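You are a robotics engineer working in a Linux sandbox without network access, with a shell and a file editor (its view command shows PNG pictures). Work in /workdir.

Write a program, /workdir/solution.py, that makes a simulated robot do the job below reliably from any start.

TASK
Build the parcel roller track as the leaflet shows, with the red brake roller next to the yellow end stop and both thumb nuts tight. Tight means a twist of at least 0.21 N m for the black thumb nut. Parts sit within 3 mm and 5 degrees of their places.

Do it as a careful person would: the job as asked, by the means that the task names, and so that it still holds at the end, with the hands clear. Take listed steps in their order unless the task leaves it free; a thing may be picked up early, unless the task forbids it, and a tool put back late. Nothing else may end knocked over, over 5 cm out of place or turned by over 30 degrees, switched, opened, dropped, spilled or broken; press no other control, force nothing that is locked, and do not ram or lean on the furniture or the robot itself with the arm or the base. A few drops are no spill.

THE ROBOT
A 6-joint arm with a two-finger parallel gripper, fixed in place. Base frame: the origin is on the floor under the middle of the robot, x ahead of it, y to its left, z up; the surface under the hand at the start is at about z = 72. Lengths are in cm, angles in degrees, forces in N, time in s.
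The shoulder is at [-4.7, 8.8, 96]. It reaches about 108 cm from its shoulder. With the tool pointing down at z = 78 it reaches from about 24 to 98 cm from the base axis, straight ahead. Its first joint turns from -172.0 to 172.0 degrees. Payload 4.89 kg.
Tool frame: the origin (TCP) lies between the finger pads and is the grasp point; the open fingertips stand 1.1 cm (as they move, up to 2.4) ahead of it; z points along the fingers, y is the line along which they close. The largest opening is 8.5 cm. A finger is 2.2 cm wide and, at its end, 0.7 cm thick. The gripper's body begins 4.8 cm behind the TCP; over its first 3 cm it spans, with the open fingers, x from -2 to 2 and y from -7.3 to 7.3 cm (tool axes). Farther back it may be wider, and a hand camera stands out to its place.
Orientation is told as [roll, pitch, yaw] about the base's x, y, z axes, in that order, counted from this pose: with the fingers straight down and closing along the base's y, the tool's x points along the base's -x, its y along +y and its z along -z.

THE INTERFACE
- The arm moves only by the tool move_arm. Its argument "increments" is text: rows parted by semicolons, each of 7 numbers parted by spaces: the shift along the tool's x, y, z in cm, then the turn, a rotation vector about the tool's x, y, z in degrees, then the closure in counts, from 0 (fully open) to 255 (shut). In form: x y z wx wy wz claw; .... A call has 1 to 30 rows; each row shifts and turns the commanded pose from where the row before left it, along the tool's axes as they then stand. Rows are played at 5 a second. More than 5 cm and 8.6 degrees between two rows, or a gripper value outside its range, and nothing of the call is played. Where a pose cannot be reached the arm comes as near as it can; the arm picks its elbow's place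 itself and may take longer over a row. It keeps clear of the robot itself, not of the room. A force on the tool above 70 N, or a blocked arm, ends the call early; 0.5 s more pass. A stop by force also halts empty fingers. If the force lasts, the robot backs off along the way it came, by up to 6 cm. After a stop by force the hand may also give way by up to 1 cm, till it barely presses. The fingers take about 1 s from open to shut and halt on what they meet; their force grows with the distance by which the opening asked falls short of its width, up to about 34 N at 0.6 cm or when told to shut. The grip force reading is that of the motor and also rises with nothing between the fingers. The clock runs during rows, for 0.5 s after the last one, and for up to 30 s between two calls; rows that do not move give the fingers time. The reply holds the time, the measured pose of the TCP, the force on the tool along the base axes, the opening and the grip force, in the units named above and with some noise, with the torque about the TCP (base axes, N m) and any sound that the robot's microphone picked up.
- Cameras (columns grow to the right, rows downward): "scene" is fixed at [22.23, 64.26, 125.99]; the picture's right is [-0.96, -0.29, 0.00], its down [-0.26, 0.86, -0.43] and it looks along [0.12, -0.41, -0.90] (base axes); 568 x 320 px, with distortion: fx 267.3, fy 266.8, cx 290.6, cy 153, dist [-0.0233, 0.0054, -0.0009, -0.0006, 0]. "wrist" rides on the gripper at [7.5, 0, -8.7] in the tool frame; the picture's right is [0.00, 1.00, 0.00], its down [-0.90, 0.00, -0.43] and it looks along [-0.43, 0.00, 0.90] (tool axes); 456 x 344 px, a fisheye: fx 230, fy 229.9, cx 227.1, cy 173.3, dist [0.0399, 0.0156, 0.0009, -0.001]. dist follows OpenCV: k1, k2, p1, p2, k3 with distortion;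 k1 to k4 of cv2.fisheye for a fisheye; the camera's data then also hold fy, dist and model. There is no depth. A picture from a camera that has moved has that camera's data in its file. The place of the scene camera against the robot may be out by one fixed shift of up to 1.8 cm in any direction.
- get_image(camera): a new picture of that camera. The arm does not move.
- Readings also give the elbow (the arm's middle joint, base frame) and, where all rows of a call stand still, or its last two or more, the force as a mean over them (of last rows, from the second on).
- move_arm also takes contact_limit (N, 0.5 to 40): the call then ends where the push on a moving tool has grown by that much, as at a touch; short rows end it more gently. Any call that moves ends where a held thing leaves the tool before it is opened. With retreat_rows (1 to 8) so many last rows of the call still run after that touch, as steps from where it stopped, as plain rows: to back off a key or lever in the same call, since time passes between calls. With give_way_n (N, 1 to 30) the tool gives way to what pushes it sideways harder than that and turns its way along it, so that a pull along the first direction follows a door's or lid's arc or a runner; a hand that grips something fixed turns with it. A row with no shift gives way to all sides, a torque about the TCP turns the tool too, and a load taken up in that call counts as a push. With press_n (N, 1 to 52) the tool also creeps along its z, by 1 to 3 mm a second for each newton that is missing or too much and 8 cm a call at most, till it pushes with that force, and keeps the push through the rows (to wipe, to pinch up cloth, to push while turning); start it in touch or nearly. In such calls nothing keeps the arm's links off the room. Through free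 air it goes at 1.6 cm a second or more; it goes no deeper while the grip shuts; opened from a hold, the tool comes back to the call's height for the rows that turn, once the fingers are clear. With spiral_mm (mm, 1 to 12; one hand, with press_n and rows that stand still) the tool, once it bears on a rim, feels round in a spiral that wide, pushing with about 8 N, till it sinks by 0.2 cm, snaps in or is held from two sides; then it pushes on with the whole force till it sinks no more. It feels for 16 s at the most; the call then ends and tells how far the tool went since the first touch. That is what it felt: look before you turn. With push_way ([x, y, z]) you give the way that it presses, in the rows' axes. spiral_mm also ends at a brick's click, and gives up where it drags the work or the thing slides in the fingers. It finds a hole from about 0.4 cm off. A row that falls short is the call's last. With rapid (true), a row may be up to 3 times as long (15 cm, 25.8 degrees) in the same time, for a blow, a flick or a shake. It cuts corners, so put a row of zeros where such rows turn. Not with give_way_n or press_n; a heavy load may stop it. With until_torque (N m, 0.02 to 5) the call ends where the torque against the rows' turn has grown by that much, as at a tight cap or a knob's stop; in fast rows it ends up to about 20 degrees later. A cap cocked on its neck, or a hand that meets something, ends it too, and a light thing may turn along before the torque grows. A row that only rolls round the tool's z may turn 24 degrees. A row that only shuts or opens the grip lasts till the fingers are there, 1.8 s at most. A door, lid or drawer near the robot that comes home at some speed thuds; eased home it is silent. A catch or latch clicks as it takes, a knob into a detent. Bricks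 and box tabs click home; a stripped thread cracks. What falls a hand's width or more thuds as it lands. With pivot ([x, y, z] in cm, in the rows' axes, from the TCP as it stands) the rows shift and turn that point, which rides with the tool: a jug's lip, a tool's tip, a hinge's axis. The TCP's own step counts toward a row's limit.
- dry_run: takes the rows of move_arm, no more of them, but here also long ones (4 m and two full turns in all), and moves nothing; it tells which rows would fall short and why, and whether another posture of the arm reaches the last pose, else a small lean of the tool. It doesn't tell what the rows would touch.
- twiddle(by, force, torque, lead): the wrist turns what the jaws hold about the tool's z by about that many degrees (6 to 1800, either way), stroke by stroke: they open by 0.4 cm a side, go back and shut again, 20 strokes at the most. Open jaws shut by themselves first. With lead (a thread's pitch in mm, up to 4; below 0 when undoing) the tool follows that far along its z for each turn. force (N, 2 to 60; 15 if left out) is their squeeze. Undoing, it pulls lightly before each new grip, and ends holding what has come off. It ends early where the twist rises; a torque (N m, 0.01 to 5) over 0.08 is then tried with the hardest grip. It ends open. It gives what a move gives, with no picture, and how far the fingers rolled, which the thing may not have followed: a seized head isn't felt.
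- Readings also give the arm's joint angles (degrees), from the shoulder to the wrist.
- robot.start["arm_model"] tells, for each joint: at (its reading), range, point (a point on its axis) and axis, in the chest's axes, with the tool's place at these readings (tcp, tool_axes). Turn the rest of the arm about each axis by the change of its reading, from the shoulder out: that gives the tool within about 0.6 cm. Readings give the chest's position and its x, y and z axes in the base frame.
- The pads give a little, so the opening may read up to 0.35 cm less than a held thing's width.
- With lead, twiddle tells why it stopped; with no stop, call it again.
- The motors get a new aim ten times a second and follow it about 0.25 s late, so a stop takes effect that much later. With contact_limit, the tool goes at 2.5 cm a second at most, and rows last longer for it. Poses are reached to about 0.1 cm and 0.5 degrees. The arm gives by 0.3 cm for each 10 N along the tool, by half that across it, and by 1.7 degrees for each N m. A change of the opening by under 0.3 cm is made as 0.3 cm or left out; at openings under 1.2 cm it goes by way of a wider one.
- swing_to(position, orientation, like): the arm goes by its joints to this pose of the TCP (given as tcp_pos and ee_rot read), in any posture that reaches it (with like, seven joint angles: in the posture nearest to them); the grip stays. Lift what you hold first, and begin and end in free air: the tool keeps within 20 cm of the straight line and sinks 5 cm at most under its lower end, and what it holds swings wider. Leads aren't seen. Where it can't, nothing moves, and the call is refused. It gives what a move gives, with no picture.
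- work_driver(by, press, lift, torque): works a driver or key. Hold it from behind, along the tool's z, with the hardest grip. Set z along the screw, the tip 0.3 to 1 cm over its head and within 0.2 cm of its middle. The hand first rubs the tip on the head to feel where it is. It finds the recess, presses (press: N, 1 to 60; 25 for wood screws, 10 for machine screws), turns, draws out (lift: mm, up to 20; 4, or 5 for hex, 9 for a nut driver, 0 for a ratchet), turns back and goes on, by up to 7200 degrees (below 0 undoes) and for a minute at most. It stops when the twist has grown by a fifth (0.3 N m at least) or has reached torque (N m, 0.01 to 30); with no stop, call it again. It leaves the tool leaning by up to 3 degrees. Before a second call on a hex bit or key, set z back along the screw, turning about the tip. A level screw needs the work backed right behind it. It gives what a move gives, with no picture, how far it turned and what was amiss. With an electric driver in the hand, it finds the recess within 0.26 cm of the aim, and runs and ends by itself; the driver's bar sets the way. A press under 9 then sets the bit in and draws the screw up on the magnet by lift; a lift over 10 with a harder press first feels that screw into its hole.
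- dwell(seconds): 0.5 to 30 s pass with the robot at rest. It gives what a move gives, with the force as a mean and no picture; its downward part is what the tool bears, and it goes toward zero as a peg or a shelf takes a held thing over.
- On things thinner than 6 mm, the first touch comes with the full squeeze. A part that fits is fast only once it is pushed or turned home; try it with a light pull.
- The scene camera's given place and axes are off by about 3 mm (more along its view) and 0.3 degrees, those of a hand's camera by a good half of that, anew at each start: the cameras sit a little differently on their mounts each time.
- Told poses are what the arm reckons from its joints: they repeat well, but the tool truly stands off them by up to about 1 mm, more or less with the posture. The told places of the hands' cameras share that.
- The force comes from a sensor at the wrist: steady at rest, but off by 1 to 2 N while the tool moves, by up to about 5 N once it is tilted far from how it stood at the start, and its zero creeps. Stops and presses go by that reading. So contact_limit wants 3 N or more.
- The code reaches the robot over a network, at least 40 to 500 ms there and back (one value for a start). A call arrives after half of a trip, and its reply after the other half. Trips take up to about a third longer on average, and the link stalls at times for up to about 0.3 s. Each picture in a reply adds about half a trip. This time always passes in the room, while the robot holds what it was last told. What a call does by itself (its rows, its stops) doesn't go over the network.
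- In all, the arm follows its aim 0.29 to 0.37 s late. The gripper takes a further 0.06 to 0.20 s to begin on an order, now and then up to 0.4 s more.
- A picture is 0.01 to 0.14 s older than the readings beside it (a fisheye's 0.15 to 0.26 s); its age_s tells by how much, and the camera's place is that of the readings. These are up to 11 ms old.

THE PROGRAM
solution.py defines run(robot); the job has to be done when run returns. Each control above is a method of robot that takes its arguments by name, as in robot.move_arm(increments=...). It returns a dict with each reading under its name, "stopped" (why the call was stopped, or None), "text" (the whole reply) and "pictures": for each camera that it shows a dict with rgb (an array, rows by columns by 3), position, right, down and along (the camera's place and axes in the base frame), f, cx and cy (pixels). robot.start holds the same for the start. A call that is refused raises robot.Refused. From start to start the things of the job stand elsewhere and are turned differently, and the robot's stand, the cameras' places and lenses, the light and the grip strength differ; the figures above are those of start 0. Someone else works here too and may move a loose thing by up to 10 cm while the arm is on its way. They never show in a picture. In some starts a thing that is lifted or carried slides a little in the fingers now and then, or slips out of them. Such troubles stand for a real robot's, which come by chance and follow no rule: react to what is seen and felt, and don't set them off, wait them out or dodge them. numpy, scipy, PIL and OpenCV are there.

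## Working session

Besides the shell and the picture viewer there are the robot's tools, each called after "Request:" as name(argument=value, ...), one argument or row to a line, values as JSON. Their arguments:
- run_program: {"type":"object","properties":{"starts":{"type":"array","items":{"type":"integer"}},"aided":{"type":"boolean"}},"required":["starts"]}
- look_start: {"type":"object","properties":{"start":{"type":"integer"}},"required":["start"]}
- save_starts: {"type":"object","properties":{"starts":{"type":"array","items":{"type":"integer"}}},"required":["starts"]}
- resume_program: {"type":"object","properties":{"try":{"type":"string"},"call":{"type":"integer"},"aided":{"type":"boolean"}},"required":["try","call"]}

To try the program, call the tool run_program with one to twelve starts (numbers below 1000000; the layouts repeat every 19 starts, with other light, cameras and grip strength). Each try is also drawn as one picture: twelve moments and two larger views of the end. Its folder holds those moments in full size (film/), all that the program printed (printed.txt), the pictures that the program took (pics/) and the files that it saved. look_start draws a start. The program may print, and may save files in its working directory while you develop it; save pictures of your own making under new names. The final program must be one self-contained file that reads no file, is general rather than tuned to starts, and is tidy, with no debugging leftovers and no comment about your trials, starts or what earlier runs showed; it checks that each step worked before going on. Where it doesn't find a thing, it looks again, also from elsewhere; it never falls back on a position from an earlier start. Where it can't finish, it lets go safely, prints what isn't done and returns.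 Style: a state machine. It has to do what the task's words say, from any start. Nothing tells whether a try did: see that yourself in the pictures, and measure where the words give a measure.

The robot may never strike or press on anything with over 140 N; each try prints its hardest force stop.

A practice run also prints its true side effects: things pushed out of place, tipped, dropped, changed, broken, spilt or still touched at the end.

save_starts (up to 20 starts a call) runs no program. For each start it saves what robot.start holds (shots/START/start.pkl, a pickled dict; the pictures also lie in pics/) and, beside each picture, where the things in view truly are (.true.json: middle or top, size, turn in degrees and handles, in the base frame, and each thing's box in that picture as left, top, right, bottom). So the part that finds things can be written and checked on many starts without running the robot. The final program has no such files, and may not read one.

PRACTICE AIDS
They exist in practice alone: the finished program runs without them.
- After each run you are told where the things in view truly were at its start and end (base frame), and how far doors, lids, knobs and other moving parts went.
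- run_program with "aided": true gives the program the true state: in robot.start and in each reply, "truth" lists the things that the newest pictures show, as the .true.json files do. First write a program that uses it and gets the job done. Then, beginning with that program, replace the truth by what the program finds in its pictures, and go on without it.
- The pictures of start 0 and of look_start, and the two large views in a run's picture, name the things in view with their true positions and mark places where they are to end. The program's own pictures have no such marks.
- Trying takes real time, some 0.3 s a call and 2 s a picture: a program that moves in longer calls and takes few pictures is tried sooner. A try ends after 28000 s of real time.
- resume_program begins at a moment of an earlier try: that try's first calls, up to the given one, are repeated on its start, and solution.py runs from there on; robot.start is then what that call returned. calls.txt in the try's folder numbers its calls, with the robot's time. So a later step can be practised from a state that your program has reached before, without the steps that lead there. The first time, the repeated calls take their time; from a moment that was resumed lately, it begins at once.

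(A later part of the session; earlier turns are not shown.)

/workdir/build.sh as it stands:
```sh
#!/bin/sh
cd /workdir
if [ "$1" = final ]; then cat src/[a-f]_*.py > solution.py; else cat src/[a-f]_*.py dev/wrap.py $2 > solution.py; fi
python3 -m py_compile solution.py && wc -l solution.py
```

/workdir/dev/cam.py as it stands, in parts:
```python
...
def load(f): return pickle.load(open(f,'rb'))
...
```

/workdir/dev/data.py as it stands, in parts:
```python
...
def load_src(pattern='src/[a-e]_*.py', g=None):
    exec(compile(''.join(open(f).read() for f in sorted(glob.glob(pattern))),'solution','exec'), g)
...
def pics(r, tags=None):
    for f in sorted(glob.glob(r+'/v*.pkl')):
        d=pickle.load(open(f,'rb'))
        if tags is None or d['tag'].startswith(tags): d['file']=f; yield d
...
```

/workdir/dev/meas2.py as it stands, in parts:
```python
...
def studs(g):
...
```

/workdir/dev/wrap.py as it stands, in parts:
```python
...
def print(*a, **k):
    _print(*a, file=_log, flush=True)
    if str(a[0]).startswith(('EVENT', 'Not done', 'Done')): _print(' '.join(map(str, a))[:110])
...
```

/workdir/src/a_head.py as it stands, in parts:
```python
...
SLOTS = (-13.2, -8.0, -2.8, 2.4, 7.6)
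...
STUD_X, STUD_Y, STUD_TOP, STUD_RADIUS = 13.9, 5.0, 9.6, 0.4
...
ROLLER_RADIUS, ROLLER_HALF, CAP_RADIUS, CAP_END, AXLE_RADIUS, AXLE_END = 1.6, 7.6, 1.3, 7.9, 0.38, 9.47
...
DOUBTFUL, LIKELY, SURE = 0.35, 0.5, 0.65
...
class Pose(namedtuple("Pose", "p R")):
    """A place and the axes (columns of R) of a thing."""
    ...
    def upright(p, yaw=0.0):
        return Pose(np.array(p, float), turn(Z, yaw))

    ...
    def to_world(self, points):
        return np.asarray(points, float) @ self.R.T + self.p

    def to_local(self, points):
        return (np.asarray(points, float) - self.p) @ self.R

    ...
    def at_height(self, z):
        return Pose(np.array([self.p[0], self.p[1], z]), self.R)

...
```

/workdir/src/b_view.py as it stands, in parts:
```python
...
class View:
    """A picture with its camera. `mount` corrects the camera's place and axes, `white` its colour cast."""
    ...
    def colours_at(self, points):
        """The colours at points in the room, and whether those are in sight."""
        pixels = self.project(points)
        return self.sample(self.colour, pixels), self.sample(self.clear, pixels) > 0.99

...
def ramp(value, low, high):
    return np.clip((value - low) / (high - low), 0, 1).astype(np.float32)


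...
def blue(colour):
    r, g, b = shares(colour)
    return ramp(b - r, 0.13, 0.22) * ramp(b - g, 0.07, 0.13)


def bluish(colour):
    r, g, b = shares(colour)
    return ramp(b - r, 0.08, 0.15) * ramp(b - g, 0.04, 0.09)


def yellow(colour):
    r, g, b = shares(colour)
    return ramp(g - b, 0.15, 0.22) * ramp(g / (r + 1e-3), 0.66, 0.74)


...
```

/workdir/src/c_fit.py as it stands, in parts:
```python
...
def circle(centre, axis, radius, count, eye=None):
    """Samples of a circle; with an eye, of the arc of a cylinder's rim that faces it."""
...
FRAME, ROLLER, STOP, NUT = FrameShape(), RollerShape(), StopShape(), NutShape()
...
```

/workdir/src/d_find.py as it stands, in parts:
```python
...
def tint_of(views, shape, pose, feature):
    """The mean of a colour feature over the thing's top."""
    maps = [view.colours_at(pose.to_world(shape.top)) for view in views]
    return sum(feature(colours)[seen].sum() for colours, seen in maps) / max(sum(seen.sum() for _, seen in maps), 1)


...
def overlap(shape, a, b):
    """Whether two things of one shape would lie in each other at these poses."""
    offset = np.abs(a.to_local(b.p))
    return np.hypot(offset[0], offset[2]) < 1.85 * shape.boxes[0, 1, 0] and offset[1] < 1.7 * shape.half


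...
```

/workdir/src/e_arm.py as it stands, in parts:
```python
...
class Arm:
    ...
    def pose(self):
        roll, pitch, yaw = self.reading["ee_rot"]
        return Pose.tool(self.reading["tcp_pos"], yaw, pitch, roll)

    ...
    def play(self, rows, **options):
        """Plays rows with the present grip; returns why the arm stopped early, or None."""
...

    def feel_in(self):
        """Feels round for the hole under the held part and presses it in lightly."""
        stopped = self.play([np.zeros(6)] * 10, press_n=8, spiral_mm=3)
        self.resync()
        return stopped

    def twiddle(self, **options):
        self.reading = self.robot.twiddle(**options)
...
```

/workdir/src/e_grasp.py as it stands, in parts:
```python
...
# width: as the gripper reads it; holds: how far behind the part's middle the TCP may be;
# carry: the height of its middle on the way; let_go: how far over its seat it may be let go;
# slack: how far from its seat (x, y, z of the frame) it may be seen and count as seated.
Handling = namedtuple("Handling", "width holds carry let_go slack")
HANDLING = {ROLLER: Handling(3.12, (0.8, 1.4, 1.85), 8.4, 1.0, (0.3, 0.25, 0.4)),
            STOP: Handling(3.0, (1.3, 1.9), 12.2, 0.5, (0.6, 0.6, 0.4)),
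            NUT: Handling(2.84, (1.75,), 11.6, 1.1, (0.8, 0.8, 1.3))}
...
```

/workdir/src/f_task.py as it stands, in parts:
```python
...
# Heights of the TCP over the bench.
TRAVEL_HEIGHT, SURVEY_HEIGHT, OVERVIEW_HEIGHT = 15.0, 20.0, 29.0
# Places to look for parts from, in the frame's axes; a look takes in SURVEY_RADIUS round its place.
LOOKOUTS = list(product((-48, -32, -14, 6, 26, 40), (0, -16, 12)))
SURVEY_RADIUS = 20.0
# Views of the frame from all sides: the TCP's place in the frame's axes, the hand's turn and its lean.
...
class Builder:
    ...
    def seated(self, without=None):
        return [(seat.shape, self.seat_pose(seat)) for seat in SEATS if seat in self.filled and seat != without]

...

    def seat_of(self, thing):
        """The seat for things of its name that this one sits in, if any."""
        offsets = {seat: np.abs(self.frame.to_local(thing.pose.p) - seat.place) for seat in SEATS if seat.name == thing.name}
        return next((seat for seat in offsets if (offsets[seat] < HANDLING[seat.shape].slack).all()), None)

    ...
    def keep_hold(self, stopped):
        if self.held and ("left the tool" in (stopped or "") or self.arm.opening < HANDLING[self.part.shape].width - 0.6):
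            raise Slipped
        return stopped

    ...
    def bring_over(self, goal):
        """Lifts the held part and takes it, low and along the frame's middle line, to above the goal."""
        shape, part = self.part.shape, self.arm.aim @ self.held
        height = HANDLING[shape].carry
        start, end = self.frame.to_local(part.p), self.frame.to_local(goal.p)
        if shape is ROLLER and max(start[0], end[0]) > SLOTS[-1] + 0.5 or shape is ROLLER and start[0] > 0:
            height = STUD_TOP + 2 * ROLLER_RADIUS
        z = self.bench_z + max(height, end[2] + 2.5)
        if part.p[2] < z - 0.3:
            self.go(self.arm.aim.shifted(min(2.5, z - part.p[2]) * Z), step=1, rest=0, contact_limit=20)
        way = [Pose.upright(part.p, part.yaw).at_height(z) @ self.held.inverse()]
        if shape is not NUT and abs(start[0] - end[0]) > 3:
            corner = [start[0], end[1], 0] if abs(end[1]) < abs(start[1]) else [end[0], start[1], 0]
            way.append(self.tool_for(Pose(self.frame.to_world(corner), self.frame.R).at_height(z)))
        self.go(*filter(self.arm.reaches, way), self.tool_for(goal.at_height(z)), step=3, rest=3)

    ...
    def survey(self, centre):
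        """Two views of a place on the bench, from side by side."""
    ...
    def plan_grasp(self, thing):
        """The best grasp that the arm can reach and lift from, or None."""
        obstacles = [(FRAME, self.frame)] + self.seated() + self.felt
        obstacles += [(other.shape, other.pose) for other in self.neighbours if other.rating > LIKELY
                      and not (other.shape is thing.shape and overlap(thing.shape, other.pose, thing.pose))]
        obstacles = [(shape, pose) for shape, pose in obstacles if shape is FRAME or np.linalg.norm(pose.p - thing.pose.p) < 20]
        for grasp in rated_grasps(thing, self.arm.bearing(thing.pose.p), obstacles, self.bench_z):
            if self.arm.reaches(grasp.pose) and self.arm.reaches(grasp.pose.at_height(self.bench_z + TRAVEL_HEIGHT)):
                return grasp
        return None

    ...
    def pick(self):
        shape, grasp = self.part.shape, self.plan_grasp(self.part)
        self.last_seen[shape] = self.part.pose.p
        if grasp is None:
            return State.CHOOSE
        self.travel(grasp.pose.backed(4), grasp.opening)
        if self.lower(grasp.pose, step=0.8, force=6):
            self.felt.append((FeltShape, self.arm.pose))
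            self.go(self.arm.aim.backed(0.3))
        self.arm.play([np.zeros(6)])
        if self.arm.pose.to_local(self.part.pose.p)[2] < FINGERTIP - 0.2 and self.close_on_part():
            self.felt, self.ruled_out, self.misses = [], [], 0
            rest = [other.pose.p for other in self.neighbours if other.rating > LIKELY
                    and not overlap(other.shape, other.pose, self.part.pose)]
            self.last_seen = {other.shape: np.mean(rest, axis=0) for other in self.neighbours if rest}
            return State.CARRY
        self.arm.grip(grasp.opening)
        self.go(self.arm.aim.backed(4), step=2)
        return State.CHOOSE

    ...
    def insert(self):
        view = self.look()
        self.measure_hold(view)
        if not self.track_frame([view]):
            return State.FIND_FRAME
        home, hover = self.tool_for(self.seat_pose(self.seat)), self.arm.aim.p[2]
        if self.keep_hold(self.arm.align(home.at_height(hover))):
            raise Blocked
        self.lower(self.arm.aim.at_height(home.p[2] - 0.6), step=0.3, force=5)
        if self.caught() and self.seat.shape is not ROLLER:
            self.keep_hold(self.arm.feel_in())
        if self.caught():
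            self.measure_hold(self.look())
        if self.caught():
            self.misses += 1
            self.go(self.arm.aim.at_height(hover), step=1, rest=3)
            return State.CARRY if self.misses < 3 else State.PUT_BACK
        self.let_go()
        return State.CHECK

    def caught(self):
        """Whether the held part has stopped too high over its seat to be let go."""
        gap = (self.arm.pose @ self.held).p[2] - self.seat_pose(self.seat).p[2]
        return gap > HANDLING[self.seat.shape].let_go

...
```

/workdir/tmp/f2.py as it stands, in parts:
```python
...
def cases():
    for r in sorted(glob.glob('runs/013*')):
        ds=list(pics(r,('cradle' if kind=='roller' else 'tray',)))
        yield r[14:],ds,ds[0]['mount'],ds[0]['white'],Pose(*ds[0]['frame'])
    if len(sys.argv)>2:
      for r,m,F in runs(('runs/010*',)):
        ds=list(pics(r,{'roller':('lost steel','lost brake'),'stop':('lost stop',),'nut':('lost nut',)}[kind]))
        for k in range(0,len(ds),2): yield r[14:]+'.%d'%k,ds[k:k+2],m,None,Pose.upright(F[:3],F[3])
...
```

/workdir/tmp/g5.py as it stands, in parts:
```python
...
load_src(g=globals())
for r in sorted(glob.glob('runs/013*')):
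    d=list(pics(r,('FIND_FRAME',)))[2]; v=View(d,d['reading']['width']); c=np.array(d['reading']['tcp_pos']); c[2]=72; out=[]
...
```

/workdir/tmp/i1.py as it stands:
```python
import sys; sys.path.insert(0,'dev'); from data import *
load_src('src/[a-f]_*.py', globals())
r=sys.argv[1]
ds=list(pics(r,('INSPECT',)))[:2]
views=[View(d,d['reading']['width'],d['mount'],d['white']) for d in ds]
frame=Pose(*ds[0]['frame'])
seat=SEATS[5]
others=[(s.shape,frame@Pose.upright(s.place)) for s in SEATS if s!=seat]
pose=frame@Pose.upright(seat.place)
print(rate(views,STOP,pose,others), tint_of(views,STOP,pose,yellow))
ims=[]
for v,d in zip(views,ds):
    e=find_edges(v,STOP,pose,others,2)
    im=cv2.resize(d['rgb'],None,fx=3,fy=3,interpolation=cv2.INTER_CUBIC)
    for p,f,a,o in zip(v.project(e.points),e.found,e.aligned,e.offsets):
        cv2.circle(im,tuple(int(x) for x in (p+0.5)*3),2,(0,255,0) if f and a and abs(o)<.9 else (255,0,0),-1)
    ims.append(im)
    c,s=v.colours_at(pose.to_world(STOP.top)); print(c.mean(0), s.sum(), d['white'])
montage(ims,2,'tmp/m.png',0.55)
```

View /workdir/tmp/m.png

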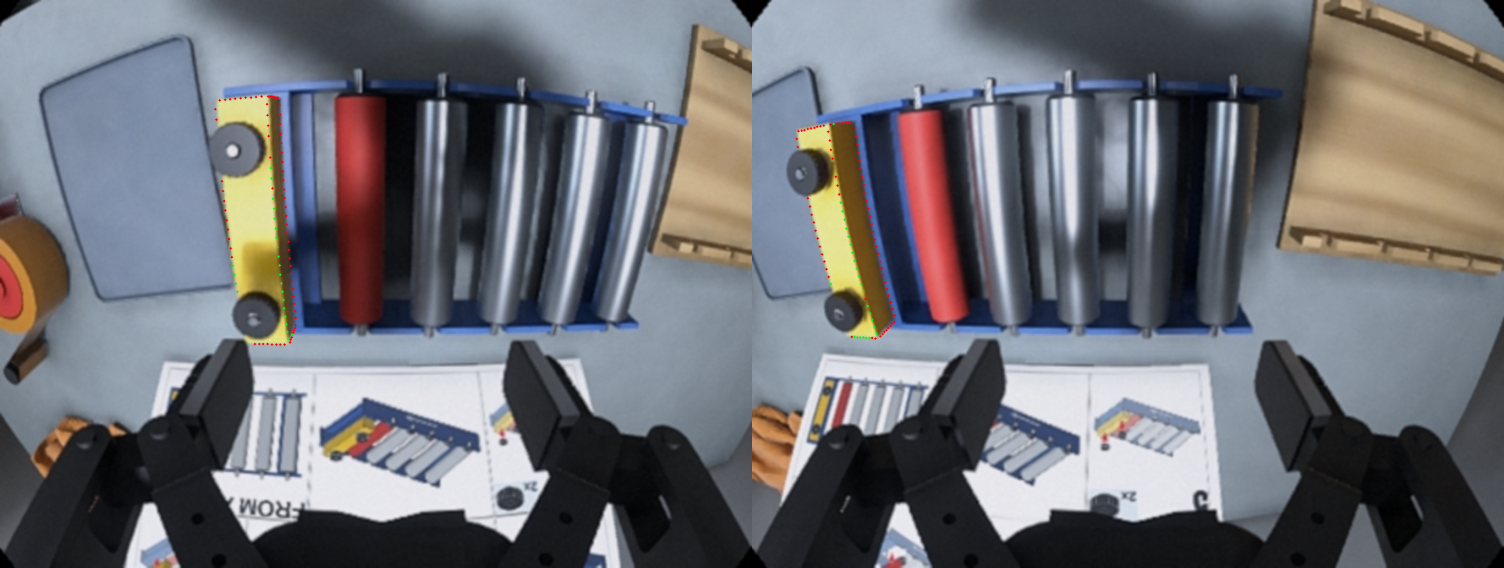

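```bash
cd /workdir && for r in runs/014_start* runs/012*; do echo $r; grep -A14 -E 'STATE INSERT (thumb|end)' $r/log.txt | grep -E 'hold|gap|since' | sed -E 's/.*(the tool went since the first touch: [^]]*\]).*/\1/' | cut -c1-70 | uniq | tr '\n' '|' | sed 's/  hold/\n hold/g'; echo; done
```

```text
runs/014_start13

 hold 0.89 end s [0.06 0.   1.39] pitch 0.0 err[ 0.1 -0.1 -0.1]|  gap -0.01|
 hold 0.76 thumb [0.01 0.   1.76] pitch 0.5 err[ 0.1 -0.1 -0.1]|  gap 0.72|
 hold 0.80 thumb [-0.06 -0.    1.9 ] pitch 6.3 err[ 0.1 -0.1 -0.1]|  gap 0.73|
runs/014_start17

 hold 0.89 end s [0.06 0.   1.29] pitch 0.1 err[ 0. -0. -0.]|  gap -0.03|
 hold 0.78 thumb [-0.02  0.    1.9 ] pitch 2.8 err[ 0.   0.1 -0. ]|  gap 0.70|
 hold 0.63 thumb [-0.04 -0.    1.6 ] pitch 2.3 err[-0.  0.  0.]|  gap 0.76|
runs/014_start3

 hold 0.91 end s [0.02 0.   1.32] pitch 0.1 err[-0.   0.   0.1]|  gap 2.62|the tool went since the first touch: [0.01, -0.11, -2.61]|  gap 0.00|
 hold 0.75 thumb [-0.02  0.    1.41] pitch 6.2 err[ 0.   0.2 -0.1]|  gap 1.43|the tool went since the first touch: [-0.01, -0.01, 0.0]|  gap 0.58|
 hold 0.70 thumb [-0.03  0.    1.8 ] pitch 1.0 err[0.1 0.2 0. ]|  gap 1.50|the tool went since the first touch: [0.03, -0.99, -0.05]|  gap 0.61|
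runs/014_start6

 hold 0.87 end s [-0.01  0.    1.34] pitch 0.1 err[ 0.  -0.1 -0. ]|  gap 2.57|the tool went since the first touch: [0.04, -0.05, -0.11]|  gap -0.10|
 hold 0.87 thumb [0.02 0.   1.86] pitch 7.7 err[-0.  -0.1  0.1]|  gap 0.89|
 hold 0.83 thumb [-0.03  0.    1.85] pitch 0.9 err[-0. -0. -0.]|  gap 0.77|
runs/012_start0

 hold 0.95 end s [ 0.03 -0.    1.28] pitch 0.1 err[-0.1 -0.1  0. ]|  gap -0.01|
 hold 0.83 thumb [-0.02 -0.    1.78] pitch 1.5 err[ 0.   0.1 -0.1]|  gap 0.69|
 hold 0.73 thumb [-0.1   0.    1.81] pitch 0.5 err[-0.   0.2 -0.1]|  gap 1.74|the tool went since the first touch: [0.01, 0.18, -1.09]|  gap 0.67|
```

```bash
cd /workdir && cat > tmp/c1.py <<'E'
import sys; sys.path.insert(0,'dev'); from data import *
load_src('src/[a-f]_*.py', globals())
import collections
out=collections.defaultdict(list)
rs=sorted(glob.glob('runs/013*')+glob.glob('runs/014*')+glob.glob('runs/010*'))
for r in rs:
    for d in list(pics(r)):
        if d.get('camera','wrist')!='wrist' or not d.get('truth'): continue
        ts={t['name']:t for t in d['truth']}
        if 'yellow end stop' not in ts and 'roller cradle' not in ts: continue
        if 'STOP' not in d['tag'].upper() and not d['tag'].startswith(('INSPECT','TIGHTEN')) and '013' not in r: continue
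        v=View(d,d['reading']['width'],d.get('mount'),d.get('white'))
        if 'yellow end stop' in ts:
            t=ts['yellow end stop']; pose=Pose.upright(t['centre'],t.get('turn',t.get('turn_deg',0)) if 0 else [t[k] for k in t if 'turn' in k][0])
            pts=np.array([[x,y,1.4] for x in (-.7,0,.7) for y in (-3,-2,-1,0,1,2,3)])
            c,s=v.colours_at(pose.to_world(pts))
            if s.sum()>15: out['stop'].append((r,d['file'],np.median(c[s],0)))
        if 'roller cradle' in ts:
            t=ts['roller cradle']; pose=Pose.upright(t['centre'],[t[k] for k in t if 'turn' in k][0])
            pts=np.array([[x,y,-1.0] for x in np.arange(-12,12,.7) for y in (-3,-1,1,3)])
            c,s=v.colours_at(pose.to_world(pts)); c=c[s]; c=c[(c[:,0]>c[:,2]*1.3)&(c[:,2]>c[:,1]*.4)&(c[:,1]>c[:,0]*.6)&(c[:,0]>50)]
            if len(c)>15: out['wood'].append((r,d['file'],np.median(c,0)))
pickle.dump(out,open('tmp/cols.pkl','wb'))
im=np.full((500,800,3),255,np.uint8)
for k,col in (('stop',(0,160,0)),('wood',(0,0,200))):
    for r,f,c in out[k]:
        x=(c[1]-c[2])/(c.sum()+12); y=(c[1]-c[2])/(c[0]-c[2])
        cv2.circle(im,(int(x*2000),int(500-y*400)),2,col,-1)
for x in np.arange(0,.4,.05): cv2.line(im,(int(x*2000),0),(int(x*2000),500),(200,200,200)); cv2.putText(im,'%.2f'%x,(int(x*2000),490),0,.4,(0,0,0))
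for y in np.arange(0,1.3,.1): cv2.line(im,(0,int(500-y*400)),(800,int(500-y*400)),(200,200,200)); cv2.putText(im,'%.1f'%y,(0,int(500-y*400)),0,.4,(0,0,0))
cv2.imwrite('tmp/m.png',im); print({k:len(v) for k,v in out.items()})
E
OMP_NUM_THREADS=1 python3 tmp/c1.py
```

```text
Traceback (most recent call last):
  File "/workdir/tmp/c1.py", line 14, in <module>
    t=ts['yellow end stop']; pose=Pose.upright(t['centre'],t.get('turn',t.get('turn_deg',0)) if 0 else [t[k] for k in t if 'turn' in k][0])
                                                                                                       ~~~~~~~~~~~~~~~~~~~~~~~~~~~~~~~~^^^
IndexError: list index out of range
```

View /workdir/tmp/m.png

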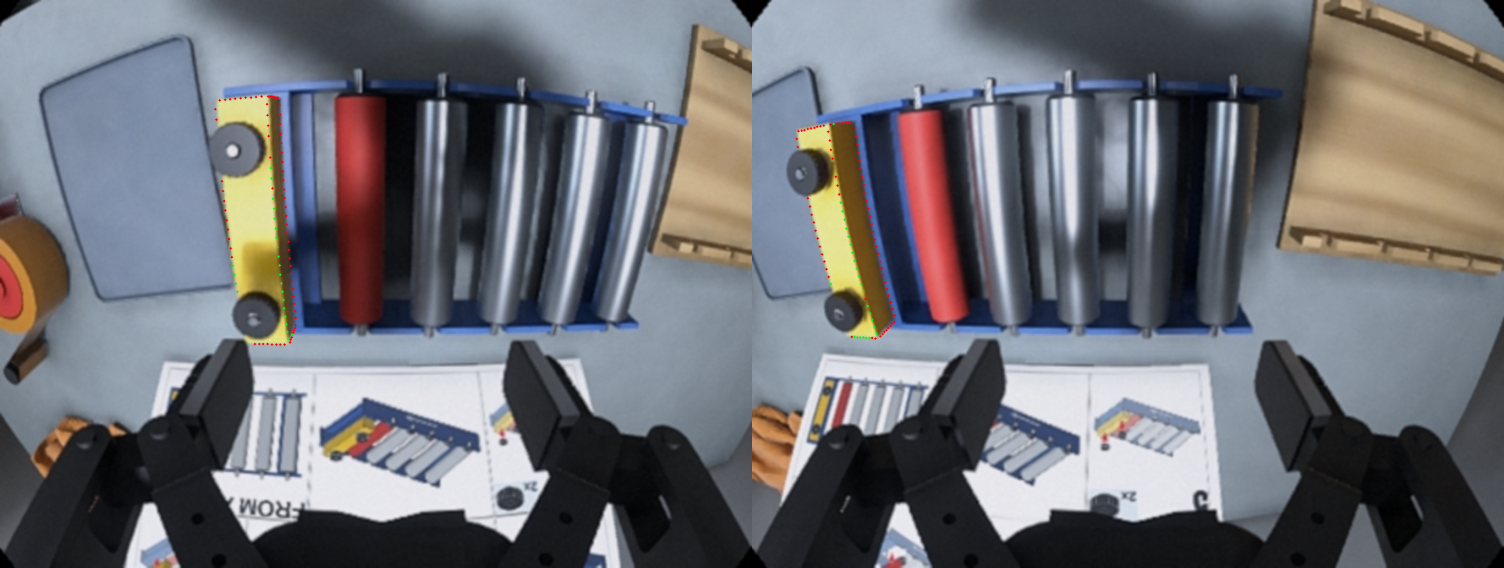

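```bash
cd /workdir && python3 -c "
import pickle; d=pickle.load(open('runs/014_start3/v241.pkl','rb')); print(d['truth'][0])"
sed -i "s/\[t\[k\] for k in t if 'turn' in k\]\[0\]/[t[k] for k in t if 'yaw' in k or 'turn' in k][0]/" tmp/c1.py; OMP_NUM_THREADS=1 python3 tmp/c1.py
```

```text
{'name': 'roller track frame', 'centre': [39.8, 68.6, 76.8], 'size': [32.0, 17.4, 9.6], 'yaw': -6.0, 'tilt': 0, 'foot_top_z': [72.0, 81.6]}
{'stop': 237, 'wood': 115}
```

View /workdir/tmp/m.png

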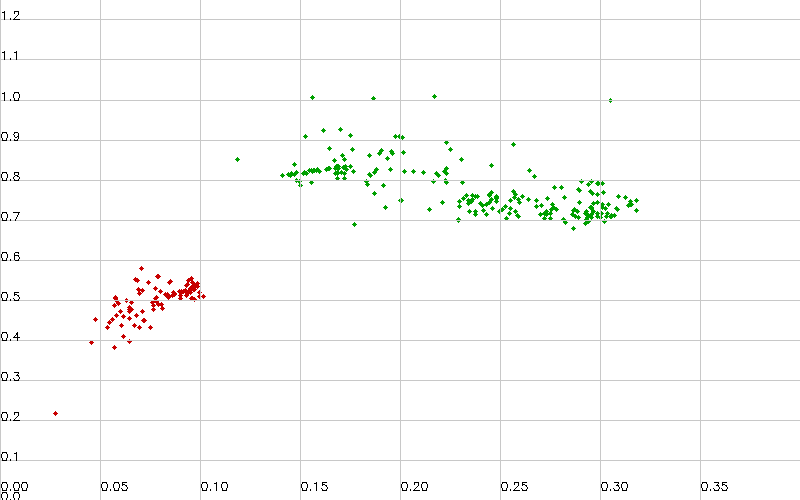

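```bash
cd /workdir && python3 - <<'E'
p='src/b_view.py'
s=open(p).read()
s=s.replace("""    return ramp(g - b, 0.15, 0.22) * ramp(g / (r + 1e-3), 0.66, 0.74)""","""    return ramp(np.minimum(r, g) - b, 0.07, 0.12) * ramp((g - b) / (np.abs(r - b) + 1e-3), 0.57, 0.65)""")
open(p,'w').write(s)
E
cat > tmp/c2.py <<'E'
import sys; sys.path.insert(0,'dev'); from data import *
load_src('src/[a-f]_*.py', globals())
import collections
out=collections.defaultdict(list)
rs=sorted(glob.glob('runs/013*')+glob.glob('runs/014*')+glob.glob('runs/012*'))
for r in rs:
    for d in list(pics(r)):
        if d.get('camera','wrist')!='wrist' or not d.get('truth') or d.get('mount') is None: continue
        v=View(d,d['reading']['width'],d.get('mount'),d.get('white'))
        for t in d['truth']:
            if t['name'].endswith('roller'):
                pose=Pose.upright(t['centre'],t['yaw'])
                if np.linalg.norm(pose.p-v.eye)>45: continue
                c,s=v.colours_at(pose.to_world(ROLLER.top))
                if s.sum()>20: out[t['name']].append((tint_of([v],ROLLER,pose,red),tint_of([v],ROLLER,pose,tinted),d['file'],d['tag'],np.median(c[s],0)))
            if t['name'].endswith('frame'):
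                pose=Pose.upright(t['centre'],t['yaw']).at_height(72)
                c,s=v.colours_at(pose.to_world([[x,y,5] for x in (12.5,13,15,15.5) for y in (-3,-2,-1,0,1,2,3)]))
                if s.sum()>20 and np.linalg.norm(pose.to_world([14,0,5])-v.eye)<45 and 'nut' not in d['tag'] and 'stop' not in d['tag']: out['frame'].append((blue(c[s]).mean(),bluish(c[s]).mean(),d['file'],d['tag'],np.median(c[s],0)))
for k,v in out.items():
    v.sort(key=lambda x:x[0]); a=np.array([x[:2] for x in v]); print(k,len(v),np.percentile(a[:,0],[0,1,5,50,95,99,100]).round(2),np.percentile(a[:,1],[0,1,5,50,95,99,100]).round(2))
    for x in (v[-4:] if 'steel' in k else v[:5]): print('   %.2f %.2f'%x[:2],x[2],x[3],x[4].round())
E
OMP_NUM_THREADS=1 python3 tmp/c2.py; python3 tmp/i1.py runs/014_start3
```

```text
steel track roller 1050 [0.   0.   0.   0.   0.   0.   0.02] [0.   0.   0.   0.   0.   0.01 0.16]
   0.00 0.04 runs/012_start0/v029.pkl FIND_PART steel roller [56. 44. 43.]
   0.00 0.05 runs/012_start0/v084.pkl PICK steel roller [68. 57. 56.]
   0.00 0.06 runs/012_start0/v034.pkl FIND_PART steel roller [65. 48. 46.]
   0.02 0.16 runs/014_start13/v029.pkl PICK steel roller [ 88.  90. 101.]
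red brake roller 271 [0.82 0.89 0.99 1.   1.   1.   1.  ] [0.92 0.94 1.   1.   1.   1.   1.  ]
   0.82 0.99 runs/014_start13/v151.pkl FIND_PART thumb nut [226.  88.  81.]
   0.88 0.93 runs/014_start3/v263.pkl FIND_PART end stop [228.  98.  90.]
   0.88 0.94 runs/014_start3/v415.pkl FIND_PART end stop [230.  99.  91.]
   0.89 1.00 runs/014_start13/v050.pkl PICK steel roller [154.  54.  44.]
   0.89 1.00 runs/014_start13/v187.pkl FIND_PART thumb nut [241.  91.  83.]
frame 59 [0.79 0.86 0.96 1.   1.   1.   1.  ] [0.96 0.97 1.   1.   1.   1.   1.  ]
   0.79 1.00 runs/013_start42/v025.pkl tray [ 70.  91. 140.]
   0.91 1.00 runs/013_start39/v025.pkl tray [ 82. 108. 169.]
   0.96 0.96 runs/013_start40/v025.pkl tray [ 78. 112. 180.]
   0.96 0.98 runs/013_start40/v027.pkl tray [ 92. 129. 202.]
   0.96 1.00 runs/013_start47/v024.pkl tray [32. 53. 90.]
0.5433297299355319 0.7588566279007216
[187.43349 166.44064 100.33108] 29 [0.91862875 0.99499714 1.0846881 ]
[188.91403 169.76663  99.57383] 30 [0.91862875 0.99499714 1.0846881 ]
```

```bash
cd /workdir && python3 - <<'E'
p='src/f_task.py'
s=open(p).read()
def rep(a,b):
    global s
    assert s.count(a)==1,(s.count(a),a)
    s=s.replace(a,b)
rep("""        height = HANDLING[shape].carry
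        start, end = self.frame.to_local(part.p), self.frame.to_local(goal.p)
        if shape is ROLLER and max(start[0], end[0]) > SLOTS[-1] + 0.5 or shape is ROLLER and start[0] > 0:
            height = STUD_TOP + 2 * ROLLER_RADIUS
        z = self.bench_z + max(height, end[2] + 2.5)
""","""        start, end = self.frame.to_local(part.p), self.frame.to_local(goal.p)
        tips = self.frame.to_local(np.vstack([pose.to_world([-shape.half * Y, shape.half * Y]) for pose in (part, goal)]))
        height = HANDLING[shape].over_studs if tips[:, 0].max() > SLOTS[-1] + 2 else OVER_ROLLERS
        z = self.bench_z + max(height, end[2] + 2.5)
""")
rep("""            rest = [other.pose.p for other in self.neighbours if other.rating > LIKELY
                    and not overlap(other.shape, other.pose, self.part.pose)]
            self.last_seen = {other.shape: np.mean(rest, axis=0) for other in self.neighbours if rest}
""","""            rest = self.things_beside(self.part)
            self.last_seen = {shape: np.mean([pose.p for other, pose in rest if other is shape], axis=0) for shape, _ in rest}
""")
rep("""        shape, grasp = self.part.shape, self.plan_grasp(self.part)
        self.last_seen[shape] = self.part.pose.p
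""","""        grasp = self.plan_grasp(self.part)
        self.last_seen[self.part.shape] = self.part.pose.p
""")
rep("""        obstacles = [(FRAME, self.frame)] + self.seated() + self.felt
        obstacles += [(other.shape, other.pose) for other in self.neighbours if other.rating > LIKELY
                      and not (other.shape is thing.shape and overlap(thing.shape, other.pose, thing.pose))]
        obstacles = [(shape, pose) for shape, pose in obstacles if shape is FRAME or np.linalg.norm(pose.p - thing.pose.p) < 20]
""","""        obstacles = [(FRAME, self.frame)] + [(shape, pose) for shape, pose in self.seated() + self.things_beside(thing) + self.felt
                                             if np.linalg.norm(pose.p - thing.pose.p) < 20]
""")
rep("""    def seat_of(self, thing):""","""    def things_beside(self, thing):
        \"\"\"The other loose things (shape, pose) of the last survey.\"\"\"
        return [(other.shape, other.pose) for other in self.neighbours if other.rating > LIKELY
                and not (other.shape is thing.shape and overlap(thing.shape, other.pose, thing.pose))]

    def seat_of(self, thing):""")
rep("""        if self.caught() and self.seat.shape is not ROLLER:
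            self.keep_hold(self.arm.feel_in())
""","""        for options in ({}, {"spiral_mm": 3}):
            if self.caught() and self.seat.shape is not ROLLER:
                self.keep_hold(self.arm.press(8, **options))
""")
rep("""TRAVEL_HEIGHT, SURVEY_HEIGHT, OVERVIEW_HEIGHT = 15.0, 20.0, 29.0
""","""TRAVEL_HEIGHT, SURVEY_HEIGHT, OVERVIEW_HEIGHT = 15.0, 20.0, 29.0
# The height of a carried roller's middle where it need not pass the studs.
OVER_ROLLERS = 8.4
""")
open(p,'w').write(s)
p='src/e_grasp.py'
s=open(p).read()
rep("# carry: the height of its middle on the way;","# over_studs: the height of its middle when carried over the studs;")
rep('"width holds carry let_go slack"','"width holds over_studs let_go slack"')
rep("(0.8, 1.4, 1.85), 8.4,","(0.8, 1.4, 1.85), 12.8,")
open(p,'w').write(s)
p='src/e_arm.py'
s=open(p).read()
rep('''


    def feel_in(self):
        """Feels round for the hole under the held part and presses it in lightly."""
        stopped = self.play([np.zeros(6)] * 10, press_n=8, spiral_mm=3)
''','''
    def press(self, force, **options):
        """Pushes on along the fingers with this force."""
        stopped = self.play([np.zeros(6)] * 12, press_n=force, **options)
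''')
open(p,'w').write(s)
E
./build.sh
```

```text
1435 solution.py
```

Request:
run_program(
  starts=[101,102,103,104,105,106,107,108],
  aided=true,
)

```text
start 101: the program ran to its end; ended at 714 s after 220 calls; force stops 0; side effects: none; picture: runs/015_start101/film.png
truly, at the start (base frame, cm): roller track frame middle [40.0, 66.0, 76.8], turned 0.0 degrees; steel track roller middle [-6.0, 63.0, 74.8], turned 4.0 degrees; steel track roller middle [5.2, 63.7, 74.8], turned 4.0 degrees; steel track roller middle [10.7, 64.1, 74.8], turned 4.0 degrees; steel track roller middle [16.3, 64.4, 74.8], turned 4.0 degrees; red brake roller middle [-0.4, 63.4, 74.8], turned 4.0 degrees; yellow end stop middle [62.7, 63.7, 73.8], turned 2.0 degrees; black thumb nut middle [69.8, 59.9, 73.2], turned -88.0 degrees; black thumb nut middle [69.6, 67.9, 73.2], turned -88.0 degrees
truly, at the end (base frame, cm): roller track frame middle [40.0, 66.0, 76.8], turned 0.0 degrees; steel track roller middle [26.8, 66.1, 75.8], turned -1.0 degrees; steel track roller middle [32.0, 66.1, 75.8], turned 0.0 degrees; steel track roller middle [37.2, 66.1, 75.8], turned 0.0 degrees; steel track roller middle [42.4, 66.1, 75.8], turned -1.0 degrees; red brake roller middle [47.6, 66.0, 75.8], turned 0.0 degrees; yellow end stop middle [53.9, 65.9, 78.4], turned 0.0 degrees; black thumb nut middle [54.0, 70.9, 80.6], turned -57.0 degrees; black thumb nut middle [53.9, 60.9, 80.6], turned -62.0 degrees; roller track leaflet middle [52.0, 92.3, 85.3], turned 6.0 degrees; roller cradle middle [5.2, 63.7, 73.8], turned 4.0 degrees; end stop tray middle [66.2, 63.8, 72.4], turned 2.0 degrees
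Done: the track is built and both thumb nuts are tight.

start 102: the program ran to its end; ended at 682 s after 224 calls; force stops 0; side effects: none; picture: runs/015_start102/film.png
truly, at the start (base frame, cm): roller track frame middle [45.0, 53.2, 76.8], turned -6.0 degrees; steel track roller middle [0.2, 52.7, 74.8], turned -5.0 degrees; steel track roller middle [11.3, 51.7, 74.8], turned -5.0 degrees; steel track roller middle [16.9, 51.3, 74.8], turned -5.0 degrees; steel track roller middle [22.5, 50.8, 74.8], turned -5.0 degrees; red brake roller middle [5.8, 52.2, 74.8], turned -5.0 degrees; yellow end stop middle [68.0, 55.0, 73.8], turned 0.0 degrees; black thumb nut middle [75.0, 51.0, 73.2], turned -90.0 degrees; black thumb nut middle [75.0, 59.0, 73.2], turned -90.0 degrees; roller cradle middle [11.3, 51.7, 73.8], turned -5.0 degrees
truly, at the end (base frame, cm): roller track frame middle [45.0, 53.2, 76.8], turned -6.0 degrees; steel track roller middle [31.9, 54.7, 75.8], turned -6.0 degrees; steel track roller middle [37.0, 54.0, 75.8], turned -6.0 degrees; steel track roller middle [42.2, 53.6, 75.8], turned -6.0 degrees; steel track roller middle [47.4, 52.9, 75.8], turned -6.0 degrees; red brake roller middle [52.6, 52.5, 75.8], turned -6.0 degrees; yellow end stop middle [58.8, 51.8, 78.4], turned -6.0 degrees; black thumb nut middle [58.3, 46.8, 80.6], turned -61.0 degrees; black thumb nut middle [59.4, 56.7, 80.6], turned -66.0 degrees; roller cradle middle [11.3, 51.7, 73.8], turned -5.0 degrees; roller track leaflet middle [56.0, 85.3, 85.3], turned -13.0 degrees; end stop tray middle [71.5, 55.0, 72.4], turned 0.0 degrees
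Done: the track is built and both thumb nuts are tight.

start 103: the program ran to its end; ended at 549 s after 223 calls; force stops 0; side effects: none; picture: runs/015_start103/film.png
truly, at the start (base frame, cm): roller track frame middle [34.2, 67.9, 76.8], turned 3.0 degrees; steel track roller middle [-11.2, 66.0, 74.8], turned 0.0 degrees; steel track roller middle [0.0, 65.9, 74.8], turned 0.0 degrees; steel track roller middle [5.6, 65.9, 74.8], turned 0.0 degrees; steel track roller middle [11.2, 65.8, 74.8], turned 0.0 degrees; red brake roller middle [-5.6, 65.9, 74.8], turned 0.0 degrees; yellow end stop middle [57.1, 69.7, 73.8], turned -2.0 degrees; black thumb nut middle [64.0, 65.5, 73.2], turned -92.0 degrees; black thumb nut middle [64.3, 73.5, 73.2], turned -92.0 degrees; roller cradle middle [0.0, 65.9, 73.8], turned 0.0 degrees
truly, at the end (base frame, cm): roller track frame middle [34.2, 67.9, 76.8], turned 3.0 degrees; steel track roller middle [21.0, 67.3, 75.8], turned 3.0 degrees; steel track roller middle [26.2, 67.5, 75.8], turned 3.0 degrees; steel track roller middle [31.4, 67.8, 75.8], turned 3.0 degrees; steel track roller middle [36.6, 68.1, 75.8], turned 3.0 degrees; red brake roller middle [41.8, 68.3, 75.8], turned 3.0 degrees; yellow end stop middle [48.1, 68.7, 78.4], turned 4.0 degrees; black thumb nut middle [48.4, 63.6, 80.6], turned -60.0 degrees; black thumb nut middle [64.3, 73.5, 73.2], turned -92.0 degrees; end stop tray middle [60.6, 69.6, 72.4], turned -2.0 degrees; red tape gun middle [78.6, 70.3, 74.9], turned 92.0 degrees; roller track leaflet middle [44.0, 101.7, 85.3], turned -20.0 degrees; new waybill label middle [91.5, 64.5, 79.5], turned 0.0 degrees
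EVENT unseen thumb 0.10 [13.9  -5.01  9.23] y0 t0 err[ 0.4  0.2 -0. ]
EVENT FIND_PART>CHOOSE thumb nut 
EVENT unseen thumb 0.22 [13.92 -5.    9.23] y0 t0 err[ 0.4  0.2 -0. ]
EVENT FIND_PART>CHOOSE thumb nut 
EVENT unseen thumb 0.23 [13.91 -5.    8.55] y0 t0 err[ 0.4  0.2 -0.7]
EVENT FIND_PART>CHOOSE thumb nut 
EVENT unseen thumb 0.13 [13.89 -5.    9.25] y0 t0 err[0.3 0.2 0.7]
EVENT FIND_PART>CHOOSE thumb nut 
EVENT unseen thumb 0.16 [13.88 -5.    8.58] y0 t0 err[0.4 0.2 0. ]
EVENT CHOOSE>GIVE_UP thumb nut 
Not done: 2 x thumb nut to fit

start 104: the program ran to its end; ended at 729 s after 228 calls; force stops 0; side effects: none; picture: runs/015_start104/film.png
truly, at the start (base frame, cm): roller track frame middle [39.5, 49.8, 76.8], turned -7.0 degrees; steel track roller middle [-6.2, 63.8, 74.8], turned 1.0 degrees; steel track roller middle [5.0, 64.0, 74.8], turned 1.0 degrees; steel track roller middle [10.6, 64.2, 74.8], turned 1.0 degrees; steel track roller middle [16.2, 64.3, 74.8], turned 1.0 degrees; red brake roller middle [-0.6, 63.9, 74.8], turned 1.0 degrees; yellow end stop middle [63.0, 55.0, 73.8], turned 0.0 degrees; black thumb nut middle [70.0, 51.0, 73.2], turned -90.0 degrees; black thumb nut middle [70.0, 59.0, 73.2], turned -90.0 degrees; roller cradle middle [5.0, 64.0, 73.8], turned 1.0 degrees
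truly, at the end (base frame, cm): roller track frame middle [39.4, 49.8, 76.8], turned -7.0 degrees; steel track roller middle [26.3, 51.4, 75.8], turned -7.0 degrees; steel track roller middle [31.5, 50.8, 75.8], turned -7.0 degrees; steel track roller middle [36.6, 50.2, 75.8], turned -7.0 degrees; steel track roller middle [41.8, 49.5, 75.8], turned -7.0 degrees; red brake roller middle [47.0, 48.9, 75.8], turned -7.0 degrees; yellow end stop middle [53.2, 48.1, 78.4], turned -7.0 degrees; black thumb nut middle [52.7, 43.2, 80.6], turned -64.0 degrees; black thumb nut middle [53.8, 53.1, 80.6], turned -69.0 degrees; roller cradle middle [5.0, 64.0, 73.8], turned 1.0 degrees; roller track leaflet middle [44.3, 85.8, 85.3], turned 7.0 degrees; end stop tray middle [66.5, 55.0, 72.4], turned 0.0 degrees
Done: the track is built and both thumb nuts are tight.

start 105: the program ran to its end; ended at 778 s after 232 calls; force stops 0; side effects: none; picture: runs/015_start105/film.png
truly, at the start (base frame, cm): roller track frame middle [38.6, 53.4, 76.8], turned 5.0 degrees; steel track roller middle [-5.9, 52.7, 74.8], turned 0.0 degrees; steel track roller middle [5.3, 52.6, 74.8], turned 0.0 degrees; steel track roller middle [10.9, 52.5, 74.8], turned 0.0 degrees; steel track roller middle [16.5, 52.5, 74.8], turned 0.0 degrees; red brake roller middle [-0.3, 52.6, 74.8], turned 0.0 degrees; yellow end stop middle [62.8, 55.3, 73.8], turned 4.0 degrees; black thumb nut middle [70.0, 51.7, 73.2], turned -86.0 degrees; black thumb nut middle [69.5, 59.7, 73.2], turned -86.0 degrees; roller cradle middle [5.3, 52.6, 73.8], turned 0.0 degrees
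truly, at the end (base frame, cm): roller track frame middle [38.6, 53.4, 76.8], turned 5.0 degrees; steel track roller middle [25.4, 52.3, 75.8], turned 5.0 degrees; steel track roller middle [30.6, 52.8, 75.8], turned 5.0 degrees; steel track roller middle [35.7, 53.1, 75.8], turned 5.0 degrees; steel track roller middle [40.9, 53.6, 75.8], turned 5.0 degrees; red brake roller middle [46.2, 54.0, 75.8], turned 5.0 degrees; yellow end stop middle [52.4, 54.6, 78.4], turned 5.0 degrees; black thumb nut middle [52.8, 49.6, 80.6], turned -41.0 degrees; black thumb nut middle [52.0, 59.6, 80.6], turned -50.0 degrees; roller cradle middle [5.3, 52.6, 73.8], turned 0.0 degrees; roller track leaflet middle [41.3, 87.9, 85.3], turned 13.0 degrees; end stop tray middle [66.3, 55.5, 72.4], turned 4.0 degrees
EVENT unconfirmed steel 0.33 [-25.01   0.63   3.75] y-5 t1 err[ 2.7 -0.6  0.7]
EVENT FIND_PART>CHOOSE steel roller 
Done: the track is built and both thumb nuts are tight.

start 106: the program ran to its end; ended at 672 s after 271 calls; force stops 0; side effects: none; picture: runs/015_start106/film.png
truly, at the start (base frame, cm): roller track frame middle [38.0, 56.0, 76.8], turned 0.0 degrees; steel track roller middle [-6.4, 62.8, 74.8], turned -6.0 degrees; steel track roller middle [4.7, 61.7, 74.8], turned -6.0 degrees; steel track roller middle [10.3, 61.1, 74.8], turned -6.0 degrees; steel track roller middle [15.9, 60.6, 74.8], turned -6.0 degrees; red brake roller middle [-0.9, 62.2, 74.8], turned -6.0 degrees; yellow end stop middle [60.7, 59.9, 73.8], turned -2.0 degrees; black thumb nut middle [67.6, 55.6, 73.2], turned -92.0 degrees; black thumb nut middle [67.9, 63.6, 73.2], turned -92.0 degrees
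truly, at the end (base frame, cm): roller track frame middle [38.0, 56.0, 76.8], turned 0.0 degrees; steel track roller middle [24.8, 56.0, 75.8], turned 0.0 degrees; steel track roller middle [30.0, 56.0, 75.8], turned 0.0 degrees; steel track roller middle [35.2, 56.0, 75.8], turned 0.0 degrees; steel track roller middle [40.4, 56.0, 75.8], turned 0.0 degrees; red brake roller middle [45.6, 56.1, 75.8], turned 0.0 degrees; yellow end stop middle [51.8, 56.1, 78.4], turned 0.0 degrees; black thumb nut middle [51.9, 51.0, 80.6], turned -58.0 degrees; black thumb nut middle [67.7, 63.8, 73.2], turned -92.0 degrees; end stop tray middle [64.1, 60.0, 72.4], turned -2.0 degrees; roller track leaflet middle [51.0, 85.1, 85.3], turned 6.0 degrees; red tape gun middle [83.6, 60.4, 74.9], turned 92.0 degrees
EVENT CARRY>CHOOSE steel roller stopped in row 4: the held thing left th
EVENT INSERT>CARRY steel roller 
EVENT INSERT>CARRY steel roller 
EVENT INSERT>CARRY steel roller 
EVENT INSERT>CARRY red brake roller 
EVENT unseen thumb 0.26 [13.85 -5.    8.59] y0 t0 err[ 0.2  0.  -0.2]
EVENT FIND_PART>CHOOSE thumb nut 
EVENT unseen thumb 0.24 [13.93 -5.02  9.09] y0 t0 err[-0.1  0.   0.3]
EVENT FIND_PART>CHOOSE thumb nut 
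EVENT unseen thumb 0.32 [13.89 -5.    8.51] y0 t0 err[ 0.2  0.1 -0.3]
EVENT FIND_PART>CHOOSE thumb nut 
EVENT unseen thumb 0.22 [13.88 -5.    8.57] y0 t0 err[ 0.2  0.  -0.2]
EVENT FIND_PART>CHOOSE thumb nut 
EVENT unseen thumb 0.19 [13.9  -5.01  9.26] y0 t0 err[0.2 0.1 0.5]
EVENT CHOOSE>GIVE_UP thumb nut 
Not done: 2 x thumb nut to fit

start 107: the program ran to its end; ended at 861 s after 405 calls; force stops 0; side effects: none; picture: runs/015_start107/film.png
truly, at the start (base frame, cm): roller track frame middle [39.7, 67.9, 76.8], turned 6.0 degrees; steel track roller middle [-6.3, 76.7, 74.8], turned -2.0 degrees; steel track roller middle [4.9, 76.4, 74.8], turned -2.0 degrees; steel track roller middle [10.5, 76.3, 74.8], turned -2.0 degrees; steel track roller middle [16.1, 76.1, 74.8], turned -2.0 degrees; red brake roller middle [-0.7, 76.6, 74.8], turned -2.0 degrees; yellow end stop middle [63.0, 65.0, 73.8], turned 0.0 degrees; black thumb nut middle [70.0, 61.0, 73.2], turned -90.0 degrees; black thumb nut middle [70.0, 69.0, 73.2], turned -90.0 degrees; roller cradle middle [4.9, 76.4, 73.8], turned -2.0 degrees
truly, at the end (base frame, cm): roller track frame middle [39.7, 67.9, 76.8], turned 6.0 degrees; steel track roller middle [26.5, 66.6, 75.8], turned 6.0 degrees; steel track roller middle [36.9, 67.7, 75.8], turned 6.0 degrees; steel track roller middle [42.0, 68.3, 75.8], turned 6.0 degrees; steel track roller middle [31.8, 67.1, 75.8], turned -174.0 degrees; red brake roller middle [47.2, 68.7, 75.8], turned 6.0 degrees; yellow end stop middle [62.6, 70.3, 74.2], turned -70.0 degrees; black thumb nut middle [70.0, 61.0, 73.2], turned -90.0 degrees; black thumb nut middle [70.0, 69.0, 73.2], turned -90.0 degrees; roller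 cradle middle [4.9, 76.4, 73.8], turned -2.0 degrees
EVENT CARRY>CHOOSE steel roller stopped in row 15: the held thing left t
EVENT FIND_PART>CHOOSE steel roller 
EVENT CARRY>CHOOSE end stop stopped in row 12: the held thing left t
EVENT INSERT>CARRY end stop 
EVENT INSERT>CARRY end stop 
EVENT INSERT>PUT_BACK end stop 
EVENT PUT_BACK>CHOOSE end stop 
EVENT unconfirmed end s 0.23 [23.08  0.09  2.29] y22 t3 err[ 0.1  0.  -0. ]
EVENT FIND_PART>CHOOSE end stop 
EVENT FIND_PART>CHOOSE end stop 
EVENT INSERT>CARRY end stop 
EVENT INSERT>CARRY end stop 
EVENT INSERT>PUT_BACK end stop 
EVENT PUT_BACK>CHOOSE end stop 
EVENT unconfirmed end s 0.33 [ 2.312e+01 -1.000e-02  2.300e+00] y22 t3 err[0.1 0.1 0. ]
EVENT FIND_PART>CHOOSE end stop 
EVENT FIND_PART>CHOOSE end stop 
EVENT CHOOSE>GIVE_UP end stop 
Not done: 1 x end stop to fit, 2 x thumb nut to fit

start 108: the program ran to its end; ended at 734 s after 224 calls; force stops 0; side effects: none; picture: runs/015_start108/film.png
truly, at the start (base frame, cm): roller track frame middle [72.7, 31.7, 76.8], turned -52.0 degrees; steel track roller middle [37.7, 60.0, 74.8], turned -43.0 degrees; steel track roller middle [45.8, 52.3, 74.8], turned -43.0 degrees; steel track roller middle [49.9, 48.5, 74.8], turned -43.0 degrees; steel track roller middle [54.0, 44.6, 74.8], turned -43.0 degrees; red brake roller middle [41.8, 56.2, 74.8], turned -43.0 degrees; yellow end stop middle [89.0, 13.9, 73.8], turned -49.0 degrees; black thumb nut middle [90.5, 6.0, 73.2], turned -139.0 degrees; black thumb nut middle [96.6, 11.3, 73.2], turned -139.0 degrees; roller cradle middle [45.8, 52.3, 73.8], turned -43.0 degrees
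truly, at the end (base frame, cm): roller track frame middle [72.7, 31.7, 76.8], turned -52.0 degrees; steel track roller middle [64.6, 42.3, 75.8], turned -52.0 degrees; steel track roller middle [67.8, 38.2, 75.8], turned -52.0 degrees; steel track roller middle [71.0, 34.0, 75.8], turned -52.0 degrees; steel track roller middle [74.1, 29.9, 75.8], turned -52.0 degrees; red brake roller middle [77.2, 25.7, 75.8], turned -52.0 degrees; yellow end stop middle [81.1, 20.7, 78.4], turned -53.0 degrees; black thumb nut middle [77.2, 17.7, 80.6], turned -126.0 degrees; black thumb nut middle [85.1, 23.8, 80.6], turned -129.0 degrees; roller track leaflet middle [93.3, 49.3, 85.3], turned -51.0 degrees; roller cradle middle [45.8, 52.3, 73.8], turned -43.0 degrees; end stop tray middle [91.3, 11.3, 72.4], turned -49.0 degrees
Done: the track is built and both thumb nuts are tight.
```

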